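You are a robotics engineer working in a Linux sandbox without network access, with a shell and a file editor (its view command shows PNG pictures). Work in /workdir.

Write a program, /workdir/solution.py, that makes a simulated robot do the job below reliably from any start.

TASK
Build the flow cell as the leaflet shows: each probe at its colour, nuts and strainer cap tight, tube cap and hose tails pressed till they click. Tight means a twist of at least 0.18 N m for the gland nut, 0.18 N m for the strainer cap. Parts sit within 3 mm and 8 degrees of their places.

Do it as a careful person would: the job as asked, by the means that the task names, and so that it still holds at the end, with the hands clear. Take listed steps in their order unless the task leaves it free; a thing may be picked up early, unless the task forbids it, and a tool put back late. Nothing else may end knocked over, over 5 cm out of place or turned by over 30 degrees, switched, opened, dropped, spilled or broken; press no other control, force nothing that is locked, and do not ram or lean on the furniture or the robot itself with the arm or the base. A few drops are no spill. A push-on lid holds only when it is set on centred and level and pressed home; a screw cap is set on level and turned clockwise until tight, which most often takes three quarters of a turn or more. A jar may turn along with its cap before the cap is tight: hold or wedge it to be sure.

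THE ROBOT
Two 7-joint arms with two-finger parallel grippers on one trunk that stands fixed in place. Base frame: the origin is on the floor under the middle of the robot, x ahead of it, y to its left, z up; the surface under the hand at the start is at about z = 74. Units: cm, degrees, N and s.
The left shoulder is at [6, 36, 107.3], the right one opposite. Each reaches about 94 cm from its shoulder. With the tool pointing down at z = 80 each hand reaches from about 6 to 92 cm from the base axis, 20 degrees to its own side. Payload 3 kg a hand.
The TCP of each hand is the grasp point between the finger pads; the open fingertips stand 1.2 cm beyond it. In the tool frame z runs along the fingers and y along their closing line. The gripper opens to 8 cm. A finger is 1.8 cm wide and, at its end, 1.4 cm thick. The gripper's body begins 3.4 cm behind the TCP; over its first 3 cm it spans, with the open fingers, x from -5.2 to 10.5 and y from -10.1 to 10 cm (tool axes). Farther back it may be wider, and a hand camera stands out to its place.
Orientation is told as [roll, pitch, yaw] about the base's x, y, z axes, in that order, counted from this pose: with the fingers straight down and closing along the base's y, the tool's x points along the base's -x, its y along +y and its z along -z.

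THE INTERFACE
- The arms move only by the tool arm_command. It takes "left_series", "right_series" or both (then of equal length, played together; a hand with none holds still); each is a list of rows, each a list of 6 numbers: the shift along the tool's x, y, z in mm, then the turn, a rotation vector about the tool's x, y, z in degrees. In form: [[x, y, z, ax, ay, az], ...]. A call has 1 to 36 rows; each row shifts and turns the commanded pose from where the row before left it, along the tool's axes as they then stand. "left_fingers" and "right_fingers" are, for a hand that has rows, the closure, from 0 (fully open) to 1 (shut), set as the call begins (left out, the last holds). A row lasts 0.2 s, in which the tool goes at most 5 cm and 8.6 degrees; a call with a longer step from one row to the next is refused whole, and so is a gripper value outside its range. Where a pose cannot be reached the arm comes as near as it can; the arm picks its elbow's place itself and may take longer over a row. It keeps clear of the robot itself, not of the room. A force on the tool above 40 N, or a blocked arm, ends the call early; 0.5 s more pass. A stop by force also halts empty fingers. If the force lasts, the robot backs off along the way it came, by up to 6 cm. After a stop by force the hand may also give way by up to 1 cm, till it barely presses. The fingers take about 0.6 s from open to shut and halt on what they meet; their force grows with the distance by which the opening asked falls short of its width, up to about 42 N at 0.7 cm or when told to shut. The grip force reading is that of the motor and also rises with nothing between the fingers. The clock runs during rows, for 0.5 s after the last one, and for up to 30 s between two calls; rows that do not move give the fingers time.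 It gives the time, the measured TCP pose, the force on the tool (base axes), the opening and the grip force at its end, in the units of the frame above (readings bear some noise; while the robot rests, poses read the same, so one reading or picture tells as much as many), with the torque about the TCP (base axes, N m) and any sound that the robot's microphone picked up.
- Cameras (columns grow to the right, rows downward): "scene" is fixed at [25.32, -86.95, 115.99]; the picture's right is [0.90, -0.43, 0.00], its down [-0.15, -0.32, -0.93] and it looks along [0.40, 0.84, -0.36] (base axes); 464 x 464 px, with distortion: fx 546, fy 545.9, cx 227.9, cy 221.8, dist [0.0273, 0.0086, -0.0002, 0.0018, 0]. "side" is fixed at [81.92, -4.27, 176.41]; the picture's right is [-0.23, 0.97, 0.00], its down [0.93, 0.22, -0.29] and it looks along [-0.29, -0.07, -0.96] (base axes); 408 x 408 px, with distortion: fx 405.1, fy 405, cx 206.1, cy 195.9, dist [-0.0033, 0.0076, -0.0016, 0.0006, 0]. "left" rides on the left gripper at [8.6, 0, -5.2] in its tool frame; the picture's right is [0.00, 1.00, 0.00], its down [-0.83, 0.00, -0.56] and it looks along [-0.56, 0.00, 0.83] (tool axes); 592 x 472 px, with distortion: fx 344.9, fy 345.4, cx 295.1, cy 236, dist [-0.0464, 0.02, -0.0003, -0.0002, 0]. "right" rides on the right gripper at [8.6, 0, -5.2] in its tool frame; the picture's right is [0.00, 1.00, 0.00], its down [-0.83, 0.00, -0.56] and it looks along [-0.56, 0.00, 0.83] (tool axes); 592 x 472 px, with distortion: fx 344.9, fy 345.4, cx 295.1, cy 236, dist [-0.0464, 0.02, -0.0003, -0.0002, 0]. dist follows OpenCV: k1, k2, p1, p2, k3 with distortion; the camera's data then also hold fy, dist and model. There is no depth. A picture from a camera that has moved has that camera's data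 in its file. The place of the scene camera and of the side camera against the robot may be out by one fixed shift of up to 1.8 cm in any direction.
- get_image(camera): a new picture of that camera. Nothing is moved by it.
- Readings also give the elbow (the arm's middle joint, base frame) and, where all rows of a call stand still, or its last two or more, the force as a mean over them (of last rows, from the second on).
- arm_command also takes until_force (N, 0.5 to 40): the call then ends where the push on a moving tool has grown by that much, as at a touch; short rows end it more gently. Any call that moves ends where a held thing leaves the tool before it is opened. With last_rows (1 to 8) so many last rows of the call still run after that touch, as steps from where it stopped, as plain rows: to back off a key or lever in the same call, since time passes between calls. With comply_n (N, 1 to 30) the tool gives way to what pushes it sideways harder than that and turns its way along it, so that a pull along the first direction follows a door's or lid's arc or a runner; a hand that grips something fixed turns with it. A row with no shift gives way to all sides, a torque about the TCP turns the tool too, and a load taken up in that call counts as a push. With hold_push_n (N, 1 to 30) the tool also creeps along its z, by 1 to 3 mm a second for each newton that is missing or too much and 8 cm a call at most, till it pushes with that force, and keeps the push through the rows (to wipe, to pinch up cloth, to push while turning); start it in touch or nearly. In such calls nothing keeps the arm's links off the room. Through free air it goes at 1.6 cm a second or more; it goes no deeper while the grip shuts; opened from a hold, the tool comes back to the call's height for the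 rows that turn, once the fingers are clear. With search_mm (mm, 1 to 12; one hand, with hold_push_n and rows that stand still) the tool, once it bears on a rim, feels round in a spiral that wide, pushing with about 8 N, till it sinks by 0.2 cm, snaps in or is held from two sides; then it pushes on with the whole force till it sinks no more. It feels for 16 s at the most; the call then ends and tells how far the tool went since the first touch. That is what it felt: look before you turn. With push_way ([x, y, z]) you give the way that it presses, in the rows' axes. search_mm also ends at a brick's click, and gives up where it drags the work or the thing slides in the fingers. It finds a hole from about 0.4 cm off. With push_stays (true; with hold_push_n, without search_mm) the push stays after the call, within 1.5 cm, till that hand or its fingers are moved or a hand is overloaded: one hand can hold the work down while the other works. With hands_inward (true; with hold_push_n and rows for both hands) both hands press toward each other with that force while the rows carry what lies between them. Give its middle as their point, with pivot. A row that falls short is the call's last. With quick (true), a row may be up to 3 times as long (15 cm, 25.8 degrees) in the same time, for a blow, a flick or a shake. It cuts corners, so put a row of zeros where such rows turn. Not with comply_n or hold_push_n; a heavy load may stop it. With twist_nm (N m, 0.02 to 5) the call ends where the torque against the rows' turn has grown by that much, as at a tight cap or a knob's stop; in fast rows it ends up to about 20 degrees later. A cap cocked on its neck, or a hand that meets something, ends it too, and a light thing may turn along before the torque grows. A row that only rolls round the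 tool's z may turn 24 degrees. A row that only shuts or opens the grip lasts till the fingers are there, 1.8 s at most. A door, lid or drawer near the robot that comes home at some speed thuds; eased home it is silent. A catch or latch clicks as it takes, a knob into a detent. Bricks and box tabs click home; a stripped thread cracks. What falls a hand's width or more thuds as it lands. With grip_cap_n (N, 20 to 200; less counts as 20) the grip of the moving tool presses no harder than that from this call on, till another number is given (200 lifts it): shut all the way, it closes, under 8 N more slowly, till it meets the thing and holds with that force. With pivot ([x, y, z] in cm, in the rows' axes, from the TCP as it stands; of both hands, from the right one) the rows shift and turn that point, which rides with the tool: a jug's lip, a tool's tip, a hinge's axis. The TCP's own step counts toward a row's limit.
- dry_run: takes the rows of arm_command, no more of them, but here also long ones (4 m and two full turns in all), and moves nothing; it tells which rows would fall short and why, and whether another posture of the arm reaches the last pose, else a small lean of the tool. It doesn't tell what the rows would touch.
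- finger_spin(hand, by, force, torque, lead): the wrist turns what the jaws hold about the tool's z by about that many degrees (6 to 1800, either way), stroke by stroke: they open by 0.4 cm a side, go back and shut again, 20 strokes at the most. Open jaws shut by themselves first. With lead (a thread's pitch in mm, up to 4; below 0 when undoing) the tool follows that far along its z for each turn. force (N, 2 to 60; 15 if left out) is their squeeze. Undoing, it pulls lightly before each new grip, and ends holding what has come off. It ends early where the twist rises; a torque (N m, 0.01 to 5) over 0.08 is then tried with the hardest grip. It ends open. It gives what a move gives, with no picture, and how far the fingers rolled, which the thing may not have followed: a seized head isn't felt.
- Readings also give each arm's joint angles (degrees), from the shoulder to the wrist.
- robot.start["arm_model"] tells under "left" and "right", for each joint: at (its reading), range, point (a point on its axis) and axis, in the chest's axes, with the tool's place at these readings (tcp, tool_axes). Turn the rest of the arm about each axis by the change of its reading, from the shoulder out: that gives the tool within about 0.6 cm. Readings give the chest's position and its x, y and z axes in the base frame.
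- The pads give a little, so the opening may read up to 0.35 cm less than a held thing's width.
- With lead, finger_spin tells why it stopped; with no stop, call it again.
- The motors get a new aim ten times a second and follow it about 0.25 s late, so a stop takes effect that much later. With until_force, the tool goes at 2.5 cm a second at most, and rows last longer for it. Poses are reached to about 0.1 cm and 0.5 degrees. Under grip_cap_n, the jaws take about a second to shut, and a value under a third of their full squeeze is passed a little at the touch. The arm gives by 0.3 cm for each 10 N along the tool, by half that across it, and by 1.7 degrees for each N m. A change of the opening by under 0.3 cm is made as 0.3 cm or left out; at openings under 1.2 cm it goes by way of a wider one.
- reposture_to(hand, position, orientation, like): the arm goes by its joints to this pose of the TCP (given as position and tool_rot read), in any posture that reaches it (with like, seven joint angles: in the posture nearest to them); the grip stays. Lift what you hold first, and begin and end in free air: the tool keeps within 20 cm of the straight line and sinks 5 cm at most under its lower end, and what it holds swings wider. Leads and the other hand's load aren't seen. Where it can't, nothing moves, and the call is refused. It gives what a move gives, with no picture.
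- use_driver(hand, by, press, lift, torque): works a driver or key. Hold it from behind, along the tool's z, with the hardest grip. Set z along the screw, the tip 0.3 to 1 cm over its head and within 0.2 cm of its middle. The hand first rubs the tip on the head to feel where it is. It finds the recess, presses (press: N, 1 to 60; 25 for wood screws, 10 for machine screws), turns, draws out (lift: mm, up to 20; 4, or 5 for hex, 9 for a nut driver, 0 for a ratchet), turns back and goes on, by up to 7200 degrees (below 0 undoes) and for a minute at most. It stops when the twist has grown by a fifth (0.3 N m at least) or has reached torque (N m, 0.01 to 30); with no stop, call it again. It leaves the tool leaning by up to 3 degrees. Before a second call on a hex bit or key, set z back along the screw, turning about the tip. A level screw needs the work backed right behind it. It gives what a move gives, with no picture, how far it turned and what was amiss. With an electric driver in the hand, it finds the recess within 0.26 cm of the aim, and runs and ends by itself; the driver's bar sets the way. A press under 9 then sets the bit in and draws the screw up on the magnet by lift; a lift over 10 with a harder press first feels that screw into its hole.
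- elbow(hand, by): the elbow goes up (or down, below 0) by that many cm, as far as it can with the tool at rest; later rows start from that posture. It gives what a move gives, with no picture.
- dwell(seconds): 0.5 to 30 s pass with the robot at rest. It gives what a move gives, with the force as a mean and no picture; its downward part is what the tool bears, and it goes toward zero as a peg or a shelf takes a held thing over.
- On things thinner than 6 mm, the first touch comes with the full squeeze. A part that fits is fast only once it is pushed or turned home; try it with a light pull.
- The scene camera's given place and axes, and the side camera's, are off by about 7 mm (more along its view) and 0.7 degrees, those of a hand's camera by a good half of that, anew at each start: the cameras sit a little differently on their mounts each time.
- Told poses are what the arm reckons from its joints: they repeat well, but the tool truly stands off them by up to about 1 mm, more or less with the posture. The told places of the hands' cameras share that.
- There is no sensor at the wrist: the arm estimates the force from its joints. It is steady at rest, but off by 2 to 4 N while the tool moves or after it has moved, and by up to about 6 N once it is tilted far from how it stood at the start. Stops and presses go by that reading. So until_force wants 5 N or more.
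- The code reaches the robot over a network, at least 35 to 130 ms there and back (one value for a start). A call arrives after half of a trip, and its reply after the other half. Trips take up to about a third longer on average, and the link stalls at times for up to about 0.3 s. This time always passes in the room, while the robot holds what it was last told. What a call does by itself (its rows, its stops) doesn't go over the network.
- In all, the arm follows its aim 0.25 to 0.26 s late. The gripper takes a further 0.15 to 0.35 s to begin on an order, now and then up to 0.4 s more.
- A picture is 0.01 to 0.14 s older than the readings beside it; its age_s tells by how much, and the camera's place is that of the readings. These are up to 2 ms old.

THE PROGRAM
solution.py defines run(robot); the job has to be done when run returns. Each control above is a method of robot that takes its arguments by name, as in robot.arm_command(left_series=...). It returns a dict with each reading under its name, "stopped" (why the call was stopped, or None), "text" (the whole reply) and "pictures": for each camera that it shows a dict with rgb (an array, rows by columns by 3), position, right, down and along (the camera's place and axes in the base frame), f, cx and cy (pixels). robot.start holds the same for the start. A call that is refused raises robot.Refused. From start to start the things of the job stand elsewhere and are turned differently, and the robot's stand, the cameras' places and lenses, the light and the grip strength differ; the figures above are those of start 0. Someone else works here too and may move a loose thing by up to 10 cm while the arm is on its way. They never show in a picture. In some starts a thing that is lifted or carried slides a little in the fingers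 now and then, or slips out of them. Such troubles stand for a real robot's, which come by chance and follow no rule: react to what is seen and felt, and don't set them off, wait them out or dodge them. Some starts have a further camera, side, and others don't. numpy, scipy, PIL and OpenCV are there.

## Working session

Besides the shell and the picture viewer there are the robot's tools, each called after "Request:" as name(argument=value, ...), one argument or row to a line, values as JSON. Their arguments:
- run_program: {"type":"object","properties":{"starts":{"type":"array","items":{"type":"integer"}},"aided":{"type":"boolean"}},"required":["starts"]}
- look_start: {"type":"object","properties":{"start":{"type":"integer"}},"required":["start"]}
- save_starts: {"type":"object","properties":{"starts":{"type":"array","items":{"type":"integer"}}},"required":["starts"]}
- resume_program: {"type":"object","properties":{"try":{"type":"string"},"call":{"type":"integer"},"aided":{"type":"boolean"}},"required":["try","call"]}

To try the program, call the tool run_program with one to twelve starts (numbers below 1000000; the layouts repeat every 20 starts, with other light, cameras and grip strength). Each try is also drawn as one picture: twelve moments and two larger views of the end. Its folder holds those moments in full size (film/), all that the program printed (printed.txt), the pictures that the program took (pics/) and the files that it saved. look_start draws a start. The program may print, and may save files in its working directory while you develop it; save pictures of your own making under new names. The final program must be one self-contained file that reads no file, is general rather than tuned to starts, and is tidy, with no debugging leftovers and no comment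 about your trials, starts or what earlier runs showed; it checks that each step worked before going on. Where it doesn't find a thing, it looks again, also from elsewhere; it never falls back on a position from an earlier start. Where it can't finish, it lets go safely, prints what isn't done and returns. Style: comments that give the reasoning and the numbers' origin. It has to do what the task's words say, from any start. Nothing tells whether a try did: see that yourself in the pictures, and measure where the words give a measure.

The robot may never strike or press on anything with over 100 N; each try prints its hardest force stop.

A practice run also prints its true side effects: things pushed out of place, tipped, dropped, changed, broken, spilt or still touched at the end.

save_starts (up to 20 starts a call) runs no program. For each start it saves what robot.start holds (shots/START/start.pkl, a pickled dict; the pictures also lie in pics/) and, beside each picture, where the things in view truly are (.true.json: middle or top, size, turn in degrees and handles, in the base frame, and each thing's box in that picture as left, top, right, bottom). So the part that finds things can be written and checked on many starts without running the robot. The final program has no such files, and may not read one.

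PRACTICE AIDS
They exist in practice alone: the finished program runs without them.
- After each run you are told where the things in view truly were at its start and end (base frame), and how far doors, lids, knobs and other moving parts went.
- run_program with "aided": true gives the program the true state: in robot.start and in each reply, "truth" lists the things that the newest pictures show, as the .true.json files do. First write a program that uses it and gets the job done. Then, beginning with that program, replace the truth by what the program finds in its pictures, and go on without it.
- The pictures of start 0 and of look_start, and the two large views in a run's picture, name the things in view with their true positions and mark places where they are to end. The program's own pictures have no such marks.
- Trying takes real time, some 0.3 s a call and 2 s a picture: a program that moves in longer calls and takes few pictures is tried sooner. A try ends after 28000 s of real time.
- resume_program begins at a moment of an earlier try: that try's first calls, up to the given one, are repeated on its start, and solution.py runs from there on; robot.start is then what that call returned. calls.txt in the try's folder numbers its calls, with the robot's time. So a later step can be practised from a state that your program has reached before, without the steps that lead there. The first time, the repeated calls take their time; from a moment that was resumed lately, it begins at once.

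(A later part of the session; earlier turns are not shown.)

```bash
cd /workdir && cat src/45_close.py src/50_map.py src/60_arm.py
```

```text
def relocate(views, part):
    """A loose part measured from close by, or None if it is no longer there like that."""
    shifts = grid(spaced(-1.2, 1.2, 0.1), spaced(-1.2, 1.2, 0.1), [0])
    tried = []
    for heading in (0, -10, 10, -20, 20) if part.lying else (0,):
        turned = part.carried(frame(part.middle, turn(Z, heading)) @ frame(-part.middle))
        scores = sweep(views, part.outline, turned.pose, shifts, 0.08)
        tried.append((scores.max(), turned.carried(frame(shifts[scores.argmax()]))))
    part = max(tried, key=lambda pair: pair[0])[1]
    leeway = (0.3, 0.3, 0.12, 6, 6) if part.lying else (0.3, 0.3, 0.05, 1, 1)
    part = refit(views, part, leeway, (6, 4, 3, 2))
    return part if plausible(views, part) else None


def refit_held(view, held):
    """A part measured in the fingers, in the tool frame.

    The pads leave it free only to slide and to swing in their own plane. From one picture a
    slide along the line of sight hardly shows; then the one along the tool is the likelier.
    """
    pivot = held.at(np.clip((0.5 * Z - held.at(0)) @ held.axis, 0, held.kind.length))

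    def slid(v):
        return frame(pivot + v[:3], turn(Y, v[3])) @ frame(-pivot) @ held.pose

    def fitted(start):
        fit = fit_pose([view], held.outline, lambda v: view.tool @ slid(v), start,
                       (0.05, 0.02, 0.15, 1.0 if held.kind.stubby else 3.0), (6, 4, 3, 2))
        return held.placed(slid(fit.values), fit)

    shifts = grid(spaced(-0.9, 0.9, 0.1), [0], spaced(-0.8, 2.0, 0.1))
    swings = spaced(-42, 42, 6)
    scores = np.array([sweep([view], held.outline, view.tool @ slid(np.append(0 * Z, swing)),
                             shifts @ view.tool[:3, :3].T, 0.06) for swing in swings])
    swing, shift = np.unravel_index(scores.argmax(), scores.shape)
    near, far = fitted(np.zeros(4)), fitted([*shifts[shift], swings[swing]])
    best = far if far.fit.evidence > near.fit.evidence + 0.12 * near.fit.seen else near
    return best if best.fit.share > 0.35 else held


def find_in_port(views, part, depth):
    """A part at its place in a port, or up to depth above it; None if it is not there."""
    shifts = grid([0], [0], spaced(-0.2, depth, 0.1))
    scores = sweep(views, part.outline, part.pose, shifts, 0.08)
    fits = [refit(views, part.placed(raised(part.pose, rise)), (0.04, 0.04, 0.3, 1.5, 1.5), (6, 4, 3, 2))
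            for rise in (0, shifts[scores.argmax(), 2])]
    return max((fit for fit in fits if plausible(views, fit)), key=lambda fit: fit.fit.evidence, default=None)


# ------------------------------------------------------- what is on the bench

def corners(low, high):
    return grid(*zip(low, high)).astype(float)


def prism(pose, x, y, half_x, half_y, top, radius=0.0):
    """An obstacle: a rounded rectangle, solid from its top down.

    A hand that is clear of such shapes can always rise straight up and come straight down.
    """
    return (*moved(pose, (x, y, 0))[:2], *pose[:2, 0], half_x, half_y, radius, top)


def part_prisms(part):
    level, steep = norm(part.axis[:2]), abs(part.axis[2])
    prisms = []
    for low, high, radius, _ in part.kind.drums:
        pose = flat(*part.at((low + high) / 2)[:2], bearing(part.axis))
        half, top = level * (high - low) / 2, max(part.at(low)[2], part.at(high)[2]) + level * radius
        prisms.append(prism(pose, 0, 0, half, 0, top, radius) if steep > 0.7
                      else prism(pose, 0, 0, half + steep * radius, radius, top))
    return prisms


def distances(points, prisms):
    """How far each point lies beside each prism."""
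    x, y, cos, sin, half_x, half_y, radius, _ = prisms.T
    x, y = points[:, :1] - x, points[:, 1:2] - y
    return np.maximum(np.hypot(np.maximum(abs(x * cos + y * sin) - half_x, 0),
                               np.maximum(abs(y * cos - x * sin) - half_y, 0)) - radius, 0)


def room(points, margins, prisms):
    """The least clearance of the points, in units of their margins (sideways, upward)."""
    middle = points.mean(0, keepdims=True)
    prisms = prisms[(distances(middle, prisms)[0] < np.linalg.norm((points - middle)[:, :2], axis=1).max() + 3)
                    & (prisms[:, -1] > points[:, 2].min() - 1.5)]
    above = np.maximum(points[:, 2:] - prisms[:, -1], 0)
    return float(np.hypot(distances(points, prisms) / margins[0], above / margins[1]).min(initial=3.0))


@dataclass
class Bench:
    block: np.ndarray = None
    leaflet: np.ndarray = None
    trays: dict = field(default_factory=dict)
    loose: list = field(default_factory=list)
    fitted: list = field(default_factory=list)

    @staticmethod
    def covers(point):
        return 36 < point[0] < 92 and abs(point[1]) < 72

    def floor_at(self, point):
        """The height of whatever a part would rest on here."""
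        x, y, _ = moved(inverse(self.block), point)
        if abs(x) < PLATE[0] and abs(y) < PLATE[1]:
            return BAR[1][2] if BAR[0][1] < y < BAR[1][1] else PLATE[2]
        on_tray = any((abs(moved(inverse(tray), point)[:2]) < TRAY[:2]).all() for tray in self.trays.values())
        return TRAY_FLOOR if on_tray else TABLE

    def open_area(self, view, on_block=False):
        """Where a picture can show a loose part: the leaflet and the labels have parts' colours."""
        area = view.free.copy()
        behind = LEAFLET[[1, 3]] * (1, 1, 0) + TABLE * Z
        view.paint(area, moved(self.leaflet, np.vstack([LEAFLET, behind])), 0)
        if not on_block:
            view.paint(area, moved(self.block, corners((*-PLATE[:2], TABLE), PLATE)), 0)
            view.paint(area, moved(self.block, corners(BAR[0], (*BAR[1][:2], 79.8))), 0)
        for part in self.fitted:
            view.paint(area, part.skin(None, 0.2), 0)
        return area

    def move_block(self, pose):
        self.fitted = [part.carried(pose @ inverse(self.block)) for part in self.fitted]
        self.block = pose

    def forget(self, part):
        same = [other for other in self.loose if other.kind is part.kind]
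        self.loose.remove(min(same, key=lambda other: norm(other.middle - part.middle)))

    def obstacles(self):
        prisms = [prism(np.eye(4), 0, 0, 200, 200, TABLE)]
        if self.block is not None:
            prisms += [prism(self.block, 0, 0, *PLATE), prism(self.block, 0, 1, 14.1, 2.4, BAR[1][2])]
            prisms += [prism(self.block, x, y, 0, 0, top, outer) for (x, y, top), _, outer in PORTS.values()]
        if self.leaflet is not None:
            # A stair of ten steps covers the slope; a ledge holds the leaflet's foot.
            for up in np.arange(10)[:, None] / 10 * LEAFLET_UP:
                prisms.append(prism(self.leaflet, up[0] + 8, 0, 8, LEAFLET_HALF + 0.5,
                                    LEAFLET[0, 2] + up[2] + LEAFLET_UP[2] / 10))
            prisms.append(prism(self.leaflet, 0, 0, 1.5, LEAFLET_HALF + 0.5, TABLE + 1))
        for side, tray in self.trays.items():
            prisms.append(prism(tray, 0, 0, *TRAY[:2], TRAY_FLOOR))
            for k in (1, -1):
                prisms += [prism(tray, k * (TRAY[0] - 0.15), 0, 0.15, *TRAY[1:]),
                           prism(tray, 0, k * (TRAY[1] - 0.15), TRAY[0], 0.15, TRAY[2])]
            prisms += [prism(tray, x, y, 0, 0, top, outer) for x, y, top, _, outer in HOLDERS[side]]
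        for part in self.loose + self.fitted:
            prisms += part_prisms(part)
        return np.float32(prisms)


# ------------------------------------------------------------ hands and arms

CARRY = 87.3          # whatever travels stays above this: the finished cell is 86 high
GIVE = 0.015          # cm by which the arm yields sideways to a newton


@lru_cache(4096)
def tool_axes(yaw, lean):
    """The fingers always close along a level line. A positive lean raises the camera's side."""
    return turn(Z, yaw) @ turn(Y, lean) @ FINGERS_DOWN


def yaw_and_lean(tool):
    return np.degrees([np.arctan2(-tool[0, 1], tool[1, 1]), np.arctan2(tool[2, 0], -tool[2, 2])])


def overhang(lean):
    """How far the lowest corner of a finger (1.2 long, 1.8 wide) is below the TCP."""
    return 1.2 * np.cos(np.radians(lean)) + 0.9 * abs(np.sin(np.radians(lean)))


def shell(low, high, step):
    """Points on the faces of a box."""
    points = grid(*(spaced(a, b, step) for a, b in zip(low, high)))
    return points[((points == low) | (points == high)).any(1)]


def hand_body():
    """The hand without its fingers, in the tool frame; the housing thickens toward the wrist."""
    housing = shell((-2.1, -10.2, -10), (2.1, 10.2, -3.4), 1.05)
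    housing[:, 0] *= 1 + 0.08 * (-3.4 - housing[:, 2])
    wrist = [ring(z * Z, 4.6, 1, 1.5)[0] for z in spaced(-26, -10, 2)]
    return np.vstack([housing, *wrist,
                      shell((-5.2, -1.6, -8), (-2.7, 1.6, -4), 0.8),        # box opposite the camera
                      shell((7.5, -1.7, -8), (10.9, 1.7, -4.6), 0.85),      # camera
                      shell((2.5, -1.2, -9.5), (7.5, 1.2, -7.3), 1.2)])     # its strut


HAND_BODY = hand_body()
WRIST_BALL = 6.5 * unit(shell((-1, -1, -1), (1, 1, 1), 0.4))


@lru_cache(64)
def finger_points(gap):
    """A finger is 1.45 thick at its tip and 3 at its root."""
    finger = shell((-0.9, 0, -3.3), (0.9, 1.45, 1.2), 0.45)
    finger[:, 1] = gap / 2 + finger[:, 1] * (1 + 0.24 * (1.2 - finger[:, 2]))
    return np.vstack([finger, finger * (1, -1, 1)])


class Arm:
    """One arm: its readings, its motions and its camera."""

    def __init__(self, robot, name, readings):
        self.robot, self.name, self.side, self.readings = robot, name, SIDE[name], readings
        self.shoulder = np.array([6, 36 * self.side, 107.3])
        self.home = frame((54, 54 * self.side, 101), tool_axes(0, 0))
        self.home_joints = self.read("joint angles")
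        self.mount = TOLD_MOUNT
        self.offset = np.zeros(3)    # makes both arms agree on where the block is
        self.bias = np.zeros(3)      # of the position reading against the camera's exact place
        self.aim = self.pose         # the commanded pose, to which all rows are added
        self.held = None             # the part in the fingers, in the tool frame
        self.heard = ""

    def read(self, what):
        return np.array(self.readings[f"{self.name}_{what}"], float)

    @property
    def pose(self):
        axes = Rotation.from_euler("xyz", self.read("tool_rot"), degrees=True).as_matrix() @ FINGERS_DOWN
        return frame(self.read("position") - self.bias + self.offset, axes)

    @property
    def gap(self):
        return float(self.read("finger_gap"))

    def posture(self, tool):
        """Wrist centre, its distance from the shoulder, and the tool's roll, with the elbow up.

        From arm_model: upper arm 32.7, forearm 39.3; the wrist centre lies 20.7 behind the TCP
        and 8.8 to the side of the tool's axis from which the forearm comes.
        """
        pointing = tool[:3, 2]
        hub = wrist = tool[:3, 3] - 20.7 * pointing
        for _ in range(3):
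            span = norm(wrist - self.shoulder)
            line = (wrist - self.shoulder) / span
            droop = np.arccos(min(1, (39.3 ** 2 + span ** 2 - 32.7 ** 2) / (2 * 39.3 * span)))
            forearm = np.cos(droop) * line - np.sin(droop) * unit(Z - line[2] * line)
            out = unit(forearm - (forearm @ pointing) * pointing)
            wrist = hub - 8.8 * out
        roll = np.degrees(np.arctan2(-out @ tool[:3, 1], -out @ tool[:3, 0]))
        return wrist, norm(wrist - self.shoulder), wrapped(self.side * roll + 45) - 45, angle_between(forearm, pointing)

    def unwrapped_yaw(self, tool):
        """The tool's yaw counted so that going from one to another keeps joint 7 in its range."""
        yaw = yaw_and_lean(tool)[0]
        about = bearing(tool[:3, 3] - self.shoulder) + self.side * self.posture(tool)[2]
        return about + wrapped(yaw - about)

    def send(self, rows, gap=None, **options):
        """Plays rows; returns why they were stopped, if they were."""
        if gap is not None:
            options[f"{self.name}_fingers"] = float(np.clip(1 - gap / 8, 0, 1))
        for first in range(0, len(rows), 36):
            series = np.array(rows[first:first + 36], float).tolist()
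            reply = self.robot.arm_command(**{f"{self.name}_series": series}, **options)
            self.readings.update(reply)
            self.heard += str(reply.get("heard", ""))
            stopped = reply["stopped"] or ("out of reach" if "out of reach" in reply["text"] else None)
            if stopped:
                self.aim = self.pose
                break
        return stopped

    def follow(self, poses, step=4.6, still=0, **options):
        rows = []
        for pose in poses:
            shift = pose[:3, 3] - self.aim[:3, 3]
            spin = Rotation.from_matrix(self.aim[:3, :3].T @ pose[:3, :3]).as_rotvec(degrees=True)
            count = int(max(norm(shift) / step, norm(spin) / 8.5)) + 1
            rows += [[*(10 * shift / count @ self.aim[:3, :3] @ turn(spin, k / count)), *spin / count]
                     for k in range(count)]
            self.aim = pose
        return self.send(rows + [[0] * 6] * still, **options)

    def go(self, *poses, **options):
        """A move through free air."""
        stopped = self.follow(poses, **options)
        if stopped == "out of reach":
            stopped = self.follow(poses[-1:], **options)
        if stopped:
            raise Failed(f"the {self.name} hand was stopped on its way ({stopped})")

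    def lifted(self, tool, prisms):
        """The pose raised until the hand and its load are above all things and clear of the leaflet."""
        points = [HAND_BODY, finger_points(2.0)] + ([self.held.skin()] if self.held else [])
        points = moved(tool, np.vstack(points))
        rise = max(0, CARRY - points[:, 2].min())
        while room(points + rise * Z, (1.5, 1.0), prisms) < 1:
            rise += 1
        return raised(tool, rise)

    def travel(self, goal, prisms, **options):
        """Straight up, over, and straight down; a goal close by is approached directly."""
        ends = [(*self.lifted(pose, prisms)[:3, 3], self.unwrapped_yaw(pose), yaw_and_lean(pose)[1])
                for pose in (self.aim, goal)]
        change = np.subtract(*ends)
        if norm(goal[:2, 3] - self.aim[:2, 3]) > 2 or norm(change[3:]) > 12:
            count = int(max(norm(change[:3]) / 4.2, norm(change[3:]) / 8.3)) + 2
            way = [self.lifted(frame(point[:3], tool_axes(*point[3:])), prisms)
                   for point in np.linspace(*ends, count)]
            if way[0][2, 3] > self.aim[2, 3] + 0.3:
                self.go(way[0])
            if way[-1][2, 3] < goal[2, 3] + 0.3:
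                return self.go(*way[1:-1], goal, **options)
            self.go(*way[1:], gap=options.get("gap"))
        return self.go(goal, **options)
```

```bash
cd /workdir && cat dev/prog.py dev/t14.py && ls /tmp/h*.png && ls dev runs data | head -100
```

```text
"""loads src/*.py into one module P"""
import glob,types,sys,pickle,time,numpy as np,cv2
sys.path.insert(0,'/workdir/dev')
from mont import mont
src=''.join(open(f).read() for f in sorted(glob.glob('/workdir/src/*.py')))
import os; os.makedirs(f'/tmp/p{os.getpid()}',exist_ok=True); open(f'/tmp/p{os.getpid()}/P.py','w').write(src); sys.path.insert(0,f'/tmp/p{os.getpid()}'); sys.dont_write_bytecode=True
import P
from P import *
np.set_printoptions(precision=2,suppress=True,linewidth=190)
def load(f): return pickle.load(open(f,'rb'))
def start(s): return load(f'/workdir/data/{s}/start.pk')
def view(f,mount=TOLD_MOUNT):
    d=load(f); h='left' if 'left' in f.split('/')[-1] else 'right' if 'right' in f.split('/')[-1] else None
    if h is None: h=min(('left','right'),key=lambda h:norm(np.array(d['last'][h+'_position'])-d['pic']['position']))
    v=View(d['pic'],mount,d['last'][h+'_finger_gap']); v.truth=d.get('truth'); v.hand=h; return v
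def draw(v,items,scale=1.5,gain=1.2,mask=True):
    im=np.clip(v.rgb[:,:,::-1]*gain,0,255).astype(np.uint8)
    if mask: im[v.free==0]=im[v.free==0]//2+np.uint8([40,0,0])
    im=cv2.resize(im,None,fx=scale,fy=scale,interpolation=cv2.INTER_CUBIC)
    for outline,pose,*c in items:
        ic=v.to_camera@pose
        for mark,pts,n in traced(outline,ic):
            for p in v.lens(moved(ic,pts)):
                if abs(p).max()<5000: cv2.circle(im,tuple((((p+.5)*scale-.5)*16).astype(int)),14,c[0] if c else (0,255,0),-1,cv2.LINE_AA,4)
    return im
NAMES={'probe seal':SEAL,'acidity probe':PROBES['blue'],'oxygen probe':PROBES['yellow'],'conductivity probe':PROBES['red'],'gland nut':NUT,'strainer screen':SCREEN,'strainer cap':CAP,'sight tube':TUBE,'meter float':FLOAT,'tube cap':LID,'hose tail':TAIL}
WANT={'left':{SEAL:3,NUT:3,**{k:1 for k in PROBES.values()}},'right':{SCREEN:1,CAP:1,TUBE:1,FLOAT:1,LID:1,TAIL:2}}
def bench_of(s):
    cal=load('/workdir/dev/cal.pkl'); T={**load('/workdir/dev/trays20.pkl'),**load('/workdir/dev/trays30.pkl')}
    return Bench(flat(*cal[s,'left'][1][:3]),flat(*T[s,'leftL']),{h:flat(*T[s,h]) for h in SIDE})
def state(p): return 'U' if p.upright else 'L' if p.lying else 'I'
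from prog import *
import os
SE={'seal0':(SEAL,0,1.9,79.1,.75),'seal1':(SEAL,1,1.9,79.1,.75),'seal2':(SEAL,2,1.9,79.1,.75),'acidity':(PROBES['blue'],0,7,76.45,4.25),'oxygen':(PROBES['yellow'],1,7,76.45,4.25),'conductivity':(PROBES['red'],2,7,76.45,4.25),
'nut0':(NUT,0,3.1,78.9,-1),'nut1':(NUT,1,3.1,78.9,-1),'nut2':(NUT,2,3.1,78.9,-1),'screen':(SCREEN,'strainer',5.6,75.8,3.85),'cap':(CAP,'strainer',3.7,78.45,-1),'tube':(TUBE,'sight',8.5,75.8,3.05),'float':(FLOAT,'sight',2.1,78.4,-1),'lid':(LID,'sight',1.55,84.45,-1)}
for s in map(int,sys.argv[1:]):
    D=f'runs/006_start{s}'; M={}; ims=[]; ims2=[]
    for h in SIDE:
        x=load(f'{D}/{h}_cal.pk'); vs=[view(f'{D}/{h}_c{i}.pkl') for i in range(4)]
        M[h]=calibrate(vs,(x[0],x[1],np.degrees(x[2]))); print(h,M[h][1].share)
    for n,(k,port,g,home,sunk) in SE.items():
        v=view(f'{D}/{n}_hover.pkl'); v.set_mount(M[v.hand][0]); blk=flat(*M[v.hand][1].values[:3])
        held=Part(k,frame((0,0,g),turn(Y,180))); t=time.time(); H=refit_held(v,held); t=time.time()-t
        line=f'{n:12s} gap {v.gap:.1f} held {H.at(0)-held.at(0)} ang {np.degrees(np.arctan2(H.axis[0],-H.axis[2])):.1f} share {H.fit.share if H.fit else -1:.2f} n{H.fit.seen if H.fit else 0:.0f} {t:.1f}s'
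        ims.append(draw(v,[(H.outline,v.tool@H.pose)],1.0,mask=False)[130:400,186:406])
        v=view(f'{D}/{n}_done.pkl',M[v.hand][0]); p0=Part(k,frame((*moved(blk,PORTS[port][0])[:2],home)),None,sunk)
        p=find_in_port([v],p0,4); q=p or refit([v],p0,(.04,.04,.3,1.5,1.5),(6,4,3,2))
        line+=f' | done {"ok" if p else "NO"} {q.at(0)-p0.at(0)} tilt {angle_between(q.axis,Z):.1f} share {q.fit.share:.2f} n{q.fit.seen:.0f} {looks_right(v,q)}'
        ims2.append(draw(v,[(q.outline,q.pose)],1.0,mask=False)[60:330,186:406]); print(line)
    cv2.imwrite(f'/tmp/h{s}.png',np.vstack([np.hstack(ims[:7]),np.hstack(ims[7:]),np.hstack(ims2[:7]),np.hstack(ims2[7:])]))
/tmp/h11.png
/tmp/h17.png
/tmp/h2.png
data:
20
21
22
23
24
25
26
27
28
29
30
31
32
33
34
35
36
37
38
39

dev:
__pycache__
blk2.pkl
cal.pkl
cal7.pkl
data.py
e1.py
e2.py
e3.py
e4.py
e5.py
e6.py
e7.py
fitblock.py
lib0.py
lib1.py
mont.py
parts20.pkl
parts30.pkl
prog.py
short.sh
t1.py
t10.py
t11.py
t12.py
t13.py
t14.py
t2.py
t3.py
t4.py
t5.py
t6.py
t7.py
t8.py
t9.py
trays.pkl
trays20.pkl
trays30.pkl
two.sh
vis0.py

runs:
002_start0
003_start2
004_start1
004_start3
004_start5
004_start7
005_start4
006_start11
006_start17
006_start2
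007_start41
007_start42
007_start43
007_start44
007_start46
007_start47
007_start48
007_start49
007_start50
007_start55
008_start20
008_start21
008_start22
008_start23
008_start24
008_start25
008_start26
008_start27
008_start28
008_start29
008_start41
008_start44
009_start30
009_start31
009_start32
009_start33
```

View /tmp/h11.png

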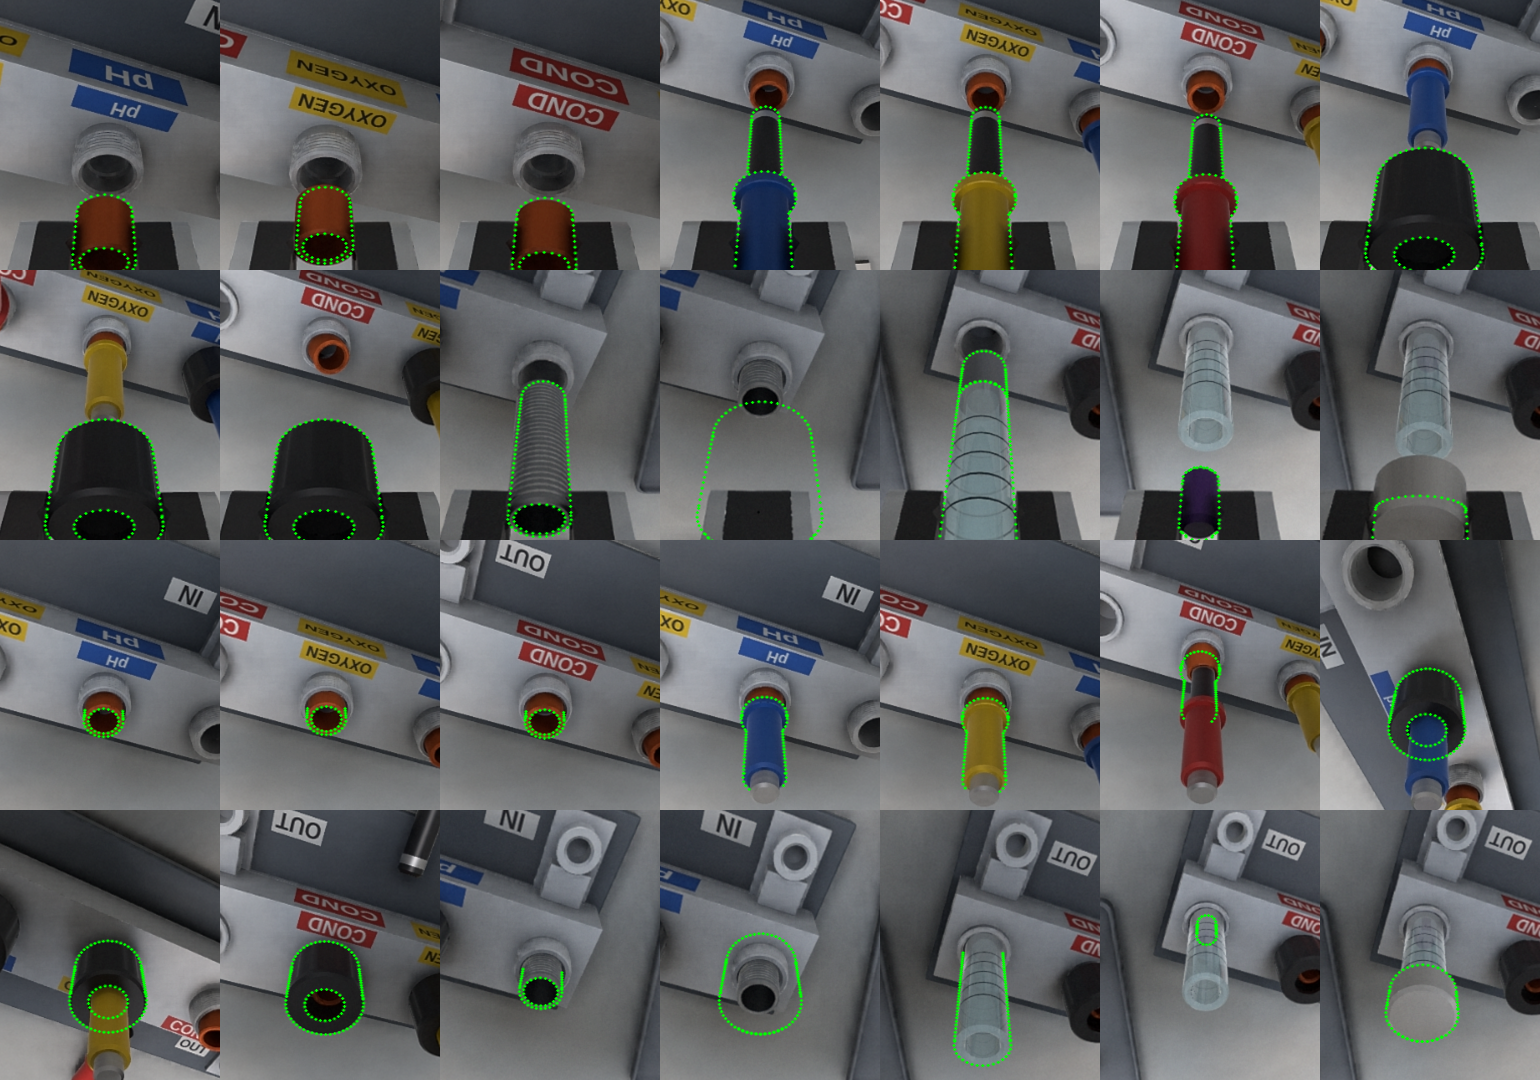

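View /tmp/h17.png

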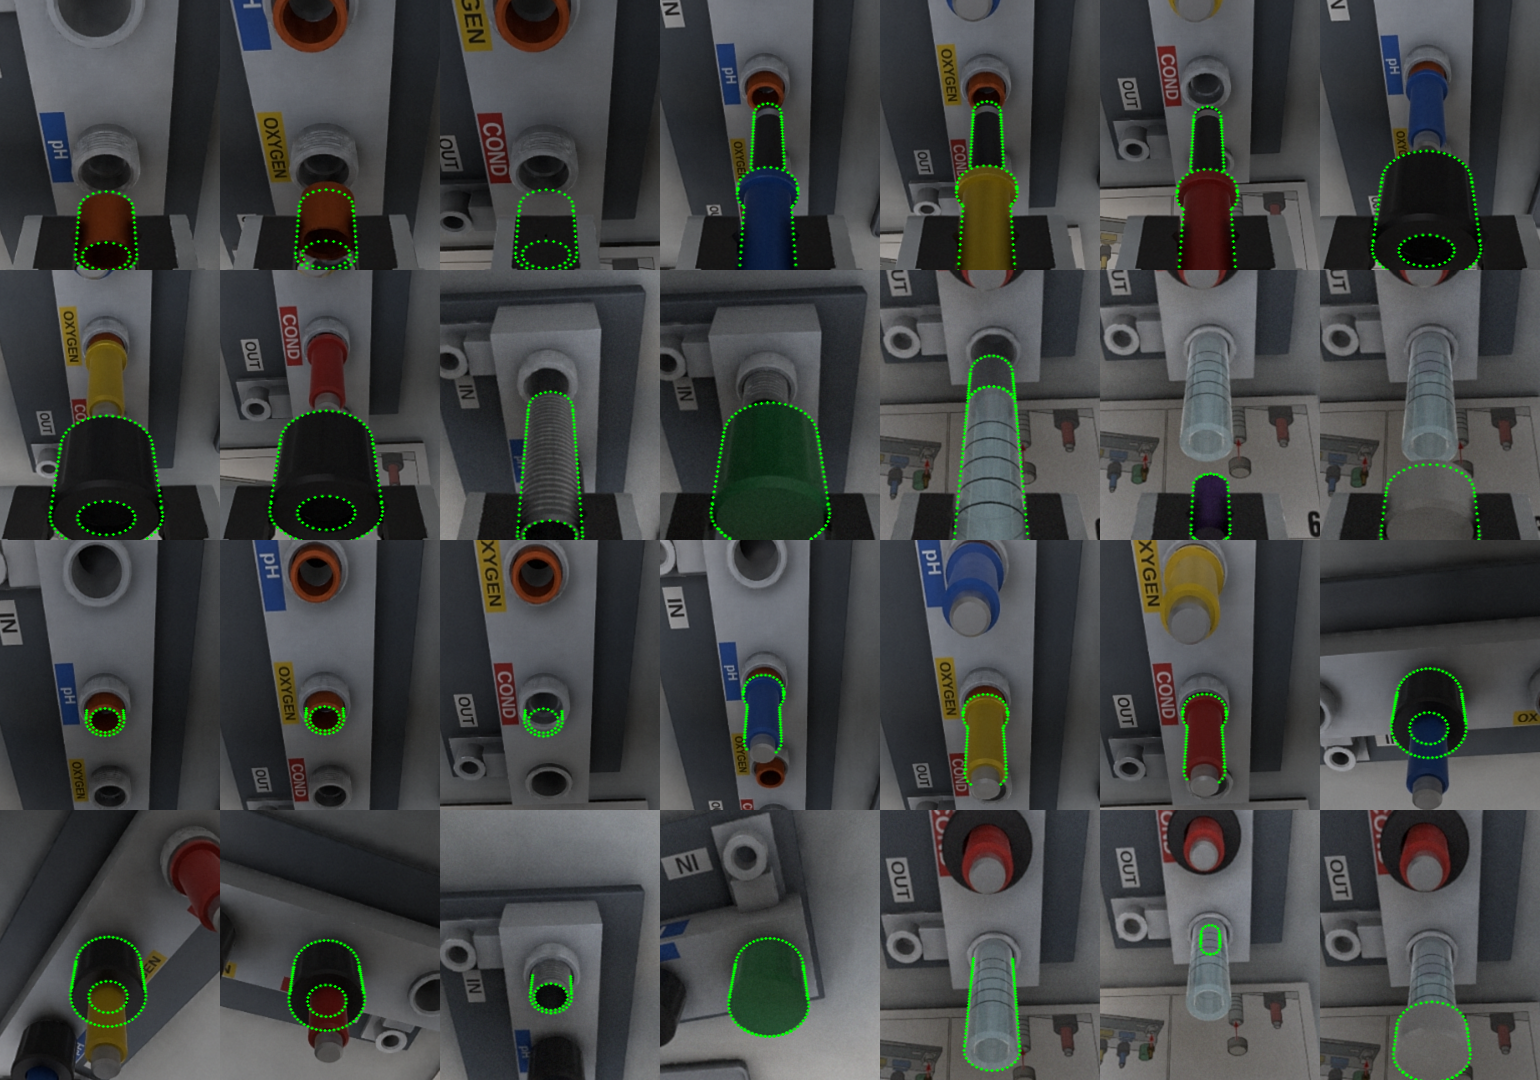

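```bash
cd /workdir && python3 dev/t14.py 11 17 2; cat dev/e5.py
```

```text
left 0.8967524871513447
right 0.7440929938666545
seal0        gap 1.7 held [-0.04 -0.01  0.02] ang 0.2 share 0.56 n49 0.1s | done ok [-0.   -0.01  0.07] tilt 0.5 share 0.87 n44 True
seal1        gap 1.6 held [-0.68  0.01  0.9 ] ang 0.1 share 0.36 n57 0.1s | done ok [-0.    0.03 -0.05] tilt 0.6 share 0.87 n43 True
seal2        gap 1.6 held [-0.05 -0.   -0.09] ang 0.4 share 0.53 n45 0.1s | done ok [-0.   -0.01  0.03] tilt 0.4 share 0.87 n44 True
acidity      gap 1.5 held [-0.19 -0.01  0.01] ang 1.7 share 0.76 n87 0.1s | done ok [ 0.09 -0.02  0.17] tilt 0.9 share 0.91 n67 True
oxygen       gap 1.5 held [-0.18 -0.02 -0.04] ang 1.7 share 0.75 n87 0.1s | done ok [ 0.07 -0.02  0.12] tilt 0.7 share 0.90 n67 True
conductivity gap 1.5 held [-0.59  0.03 -0.05] ang 5.2 share 0.76 n83 0.1s | done NO [-0.01 -0.05  0.21] tilt 0.6 share 0.23 n65 True
nut0         gap 3.1 held [-0.06 -0.    0.05] ang -0.2 share 0.80 n88 0.1s | done ok [-0.09 -0.01 -0.14] tilt 1.4 share 0.69 n107 True
nut1         gap 3.1 held [-0.06 -0.   -0.02] ang -0.3 share 0.83 n88 0.1s | done ok [-0.09  0.02 -0.04] tilt 1.8 share 0.63 n107 True
nut2         gap 3.1 held [-0.04 -0.01 -0.04] ang -0.2 share 0.84 n87 0.1s | done ok [0.07 0.02 0.13] tilt 0.3 share 0.82 n107 True
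screen       gap 1.7 held [-0.2  -0.01  0.66] ang -1.0 share 0.54 n51 0.1s | done ok [-0.03  0.04 -0.17] tilt 1.6 share 0.85 n35 True
cap          gap 0.0 held [0. 0. 0.] ang 0.0 share -1.00 n0 0.1s | done NO [-0.    0.   -0.01] tilt 0.0 share 0.01 n100 False
tube         gap 2.0 held [-0.25 -0.02  0.  ] ang 1.7 share 0.66 n93 0.1s | done ok [-0.01 -0.11 -0.03] tilt 0.7 share 0.55 n83 True
float        gap 1.0 held [-0.02 -0.01  0.04] ang 0.2 share 0.65 n25 0.0s | done NO [-0.    0.   -0.09] tilt 0.2 share 0.07 n35 False
lid          gap 2.6 held [-0.58  0.01 -0.21] ang -18.3 share 0.38 n42 0.1s | done NO [-0.01  0.01  0.07] tilt 0.3 share 0.39 n70 True
left 0.8913839207347212
right 0.7244241842201802
seal0        gap 1.6 held [-0.04  0.   -0.04] ang 0.6 share 0.48 n48 0.1s | done ok [0.   0.04 0.02] tilt 0.5 share 0.87 n43 True
seal1        gap 1.6 held [0. 0. 0.] ang 0.0 share -1.00 n0 0.1s | done ok [-0.01  0.01 -0.07] tilt 0.3 share 0.85 n44 True
seal2        gap 0.0 held [0. 0. 0.] ang 0.0 share -1.00 n0 0.1s | done NO [-0.   -0.   -0.03] tilt 0.2 share 0.06 n44 False
acidity      gap 1.5 held [-0.09  0.05  0.01] ang 0.9 share 0.63 n87 0.1s | done ok [0.03 0.02 0.07] tilt 0.3 share 0.93 n65 True
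oxygen       gap 1.5 held [-0.    0.02  0.03] ang 0.3 share 0.77 n85 0.1s | done ok [ 0.    0.03 -0.09] tilt 0.4 share 0.86 n68 True
conductivity gap 1.5 held [-0.23  0.03 -0.04] ang 2.0 share 0.81 n82 0.1s | done ok [ 0.02  0.01 -0.71] tilt 0.5 share 0.90 n68 True
nut0         gap 3.0 held [-0.46  0.01  0.24] ang -1.0 share 0.68 n88 0.1s | done ok [-0.02 -0.08 -0.14] tilt 1.8 share 0.66 n107 True
nut1         gap 3.1 held [-0.12  0.01  0.07] ang -0.0 share 0.70 n88 0.1s | done ok [-0.06 -0.04 -0.12] tilt 1.9 share 0.67 n107 True
nut2         gap 3.0 held [0.05 0.   0.13] ang -0.6 share 0.82 n87 0.1s | done ok [ 0.01 -0.11  0.04] tilt 2.0 share 0.63 n107 True
screen       gap 1.7 held [-0.03 -0.    0.02] ang 0.0 share 0.65 n48 0.1s | done ok [-0.03  0.02 -0.2 ] tilt 1.0 share 0.78 n35 True
cap          gap 3.3 held [0.06 0.   0.15] ang -0.2 share 0.78 n79 0.1s | done ok [0.01 0.04 0.16] tilt 0.8 share 0.83 n102 True
tube         gap 2.0 held [-0.2   0.03 -0.08] ang 1.4 share 0.62 n92 0.1s | done ok [-0.03 -0.03  0.03] tilt 0.5 share 0.79 n83 True
float        gap 1.0 held [-0.02  0.01 -0.1 ] ang 0.1 share 0.58 n23 0.1s | done NO [-0.   -0.01 -0.03] tilt 0.0 share 0.06 n36 False
lid          gap 2.6 held [0. 0. 0.] ang 0.0 share -1.00 n0 0.1s | done ok [-0.01  0.    0.1 ] tilt 0.2 share 0.52 n71 True
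left 0.8648577390992842
right 0.7558668251023303
seal0        gap 1.7 held [-0.39 -0.01  0.18] ang 0.2 share 0.57 n54 0.1s | done ok [-0.01 -0.01  0.04] tilt 0.5 share 0.85 n44 True
seal1        gap 1.6 held [-0.32 -0.02  0.71] ang -0.6 share 0.46 n56 0.1s | done ok [-0.01 -0.02 -0.04] tilt 0.3 share 0.85 n44 True
seal2        gap 1.7 held [-0.03 -0.01 -0.01] ang 0.8 share 0.49 n49 0.1s | done ok [-0.    0.02  0.03] tilt 0.1 share 0.86 n44 True
acidity      gap 1.5 held [0.07 0.04 0.01] ang -0.3 share 0.48 n83 0.1s | done ok [ 0.07 -0.02  0.11] tilt 0.6 share 0.84 n68 True
oxygen       gap 1.5 held [0.15 0.03 0.09] ang -1.1 share 0.49 n84 0.1s | done ok [0.03 0.03 0.02] tilt 0.5 share 0.83 n67 True
conductivity gap 1.5 held [-0.26  0.01 -0.14] ang 2.1 share 0.57 n81 0.1s | done ok [0.02 0.06 0.11] tilt 0.2 share 0.69 n67 True
nut0         gap 3.0 held [-0.09 -0.01  0.04] ang 0.1 share 0.74 n88 0.1s | done ok [-0.03 -0.09 -0.12] tilt 1.7 share 0.63 n107 True
nut1         gap 3.0 held [ 0.07 -0.01  0.12] ang -0.5 share 0.73 n87 0.1s | done ok [-0.01  0.08  0.26] tilt 1.4 share 0.49 n107 True
nut2         gap 0.0 held [0. 0. 0.] ang 0.0 share -1.00 n0 0.1s | done NO [-0.03 -0.02  0.05] tilt 0.3 share 0.19 n76 False
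screen       gap 1.7 held [-0.02 -0.01  0.07] ang 0.1 share 0.71 n48 0.1s | done ok [-0.02  0.03 -0.07] tilt 1.3 share 0.80 n35 True
cap          gap 3.3 held [-0.12 -0.02 -0.03] ang 1.1 share 0.77 n77 0.1s | done ok [ 0.06 -0.03 -0.08] tilt 1.1 share 0.90 n99 True
tube         gap 2.0 held [-0.07 -0.02  0.03] ang 0.4 share 0.52 n99 0.1s | done ok [ 0.04  0.07 -0.  ] tilt 0.7 share 0.70 n83 True
float        gap 1.0 held [-0.01 -0.02 -0.02] ang 0.1 share 0.66 n23 0.1s | done NO [0.   0.01 0.08] tilt 0.2 share 0.07 n35 False
lid          gap 2.6 held [0. 0. 0.] ang 0.0 share -1.00 n0 0.1s | done ok [-0.01  0.01  0.05] tilt 0.0 share 0.66 n70 True
def run(robot):
    b=Bot(robot); T=robot.start['truth']; blk=[t for t in T if t['name']=='flow cell block'][0]
    L,R=Arm(b,'left'),Arm(b,'right'); V=rot_of([0,0,0]); park={'left':[42,48,100],'right':[42,-48,100]}
    def things(n): return [t for t in T if t['name']==n and t['tilt']<5]
    def best_yaw(t):
        c=np.array(t['centre'][:2]); best=None
        for y in range(-80,81,20):
            e=np.array([-np.sin(np.radians(y)),np.cos(np.radians(y))])
            cl=min(min(np.linalg.norm(c+k*e*(t['size'][0]/2+1.3)-np.array(o['centre'][:2])) for k in(-1,1))-o['size'][0]/2 for o in T if o is not t and o is not blk)
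            sc=min(cl,2.2)-abs(y)/300
            if best is None or sc>best[0]: best=(sc,y)
        return best[1]
    def pick(a,t,s,w,name,cap=200):
        c=t['centre']; p=np.array([c[0],c[1],t['foot_top_z'][0]+s]); Rr=rot_of([0,0,best_yaw(t)])
        a.go([p[0],p[1],92],Rr,gap=w+1.4); a.resync(); a.go(p+[0,0,4],still=1); b.pic(a.h,name+'_pre'); a.go(p,step=1.5,still=1); a.rep('at '+name,p)
        a.go(p,gap=0,grip_cap_n=cap); a.rep('  grip',p); a.go([p[0],p[1],92],step=2.5); a.rep('  lifted',p); T.remove(t)
    def insert(a,q,s,name,deep,Rr=V,force=8):
        p=q+[0,0,s]; a.go([p[0],p[1],max(92,p[2]+2)],Rr); a.go(p+[0,0,1.5],step=3,still=1); b.pic(a.h,name+'_hover'); a.rep('hover '+name,p)
        a.go(p+[0,0,0.3],step=.6); a.go(p-[0,0,deep],step=max(.15,(deep+.3)/35),until_force=force); a.rep('  down',p)
        if a.at[2]>p[2]-min(deep-.1,0.3):
            a.call([[0]*6]*3,hold_push_n=10,search_mm=3); a.sync(); a.rep('  search',p)
        return p
    def release(a,w,name):
        a.go(a.p,gap=w+1.0); a.go([a.p[0],a.p[1],max(a.p[2]+5,88)],step=2.5); a.resync(); b.pic(a.h,name+'_done')
        print('  truth',[(t['name'],t['centre'],t['tilt']) for t in b.last.get('truth',[]) if np.linalg.norm(np.array(t['centre'][:2])-a.p[:2])<2.5 and t['name']!='flow cell block'])
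    R.go(park['right'],V); calibrate(b,L,blk)
    for i,t in enumerate(things('probe seal')):
        pick(L,t,1.9,1.7,f'seal{i}',20); q=L.port(6*i-6,1,79.8); insert(L,q,1.9,f'seal{i}',0.6); release(L,1.7,f'seal{i}')
        L.go(q+[0,0,3.2],gap=0,grip_cap_n=20); L.go(q+[0,0,1.2],step=.15,until_force=10); L.rep('  press',q+[0,0,1.2]); L.go([q[0],q[1],90]); L.resync()
    for i,n in enumerate(['acidity','oxygen','conductivity']):
        pick(L,things(n+' probe')[0],7.0,1.5,n); q=L.port(6*i-6,1,80.4); p=insert(L,q,7,n,4.6)
        L.go(L.p-[0,0,1.5],step=.1,until_force=15); L.rep('  press',p); release(L,1.5,n)
    for i,t in enumerate(things('gland nut')):
        pick(L,t,3.1,3.2,f'nut{i}'); q=L.port(6*i-6,1,85.1); p=insert(L,q,3.1,f'nut{i}',6.5)
        if i<2:
            for k in range(2):
                b.last=robot.finger_spin(hand='left',by=720,force=20,torque=0.25,lead=1.5); L.sync(); L.rep('  spin',p)
        else:
            for k in range(5):
                L.go(L.p,gap=0); L.call([[0,0,0,0,0,12]]*12,hold_push_n=4,twist_nm=0.4); L.sync(); L.rep('  turn',p)
                if k<4: L.go(L.p,gap=4.2); L.go(L.p,V); L.resync()
        release(L,3.2,f'nut{i}')
    L.go([L.p[0],L.p[1],96],V); L.go(park['left'],V); calibrate(b,R,blk)
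    pick(R,things('strainer screen')[0],5.6,1.8,'screen',20); insert(R,R.port(-12,1,79.6),5.6,'screen',4.2); release(R,1.8,'screen')
    pick(R,things('strainer cap')[0],3.7,3.4,'cap'); p=insert(R,R.port(-12,1,81.2),3.7,'cap',2.8)
    for k in range(2):
        b.last=robot.finger_spin(hand='right',by=720,force=20,torque=0.25,lead=1.5); R.sync(); R.rep('  spin',p)
    release(R,3.4,'cap')
    pick(R,things('sight tube')[0],8.5,2,'tube'); p=insert(R,R.port(12,1,78.8),8.5,'tube',3.5); R.go(R.p-[0,0,1.5],step=.1,until_force=15); R.rep('  press',p); top=R.at[2]+1.1+.5; release(R,2,'tube')
    pick(R,things('meter float')[0],2.1,1.1,'float',20); insert(R,R.port(12,1,top),2.1,'float',0.6); release(R,1.1,'float')
    pick(R,things('tube cap')[0],1.55,2.7,'lid'); p=insert(R,R.port(12,1,top),1.55,'lid',1.6); R.go(R.p-[0,0,2],step=.1,until_force=30); R.rep('  press',p); release(R,2.7,'lid')
    R.go(*aim(R.port(0,0,80),28,-10,0)); b.pic('right','end')
```

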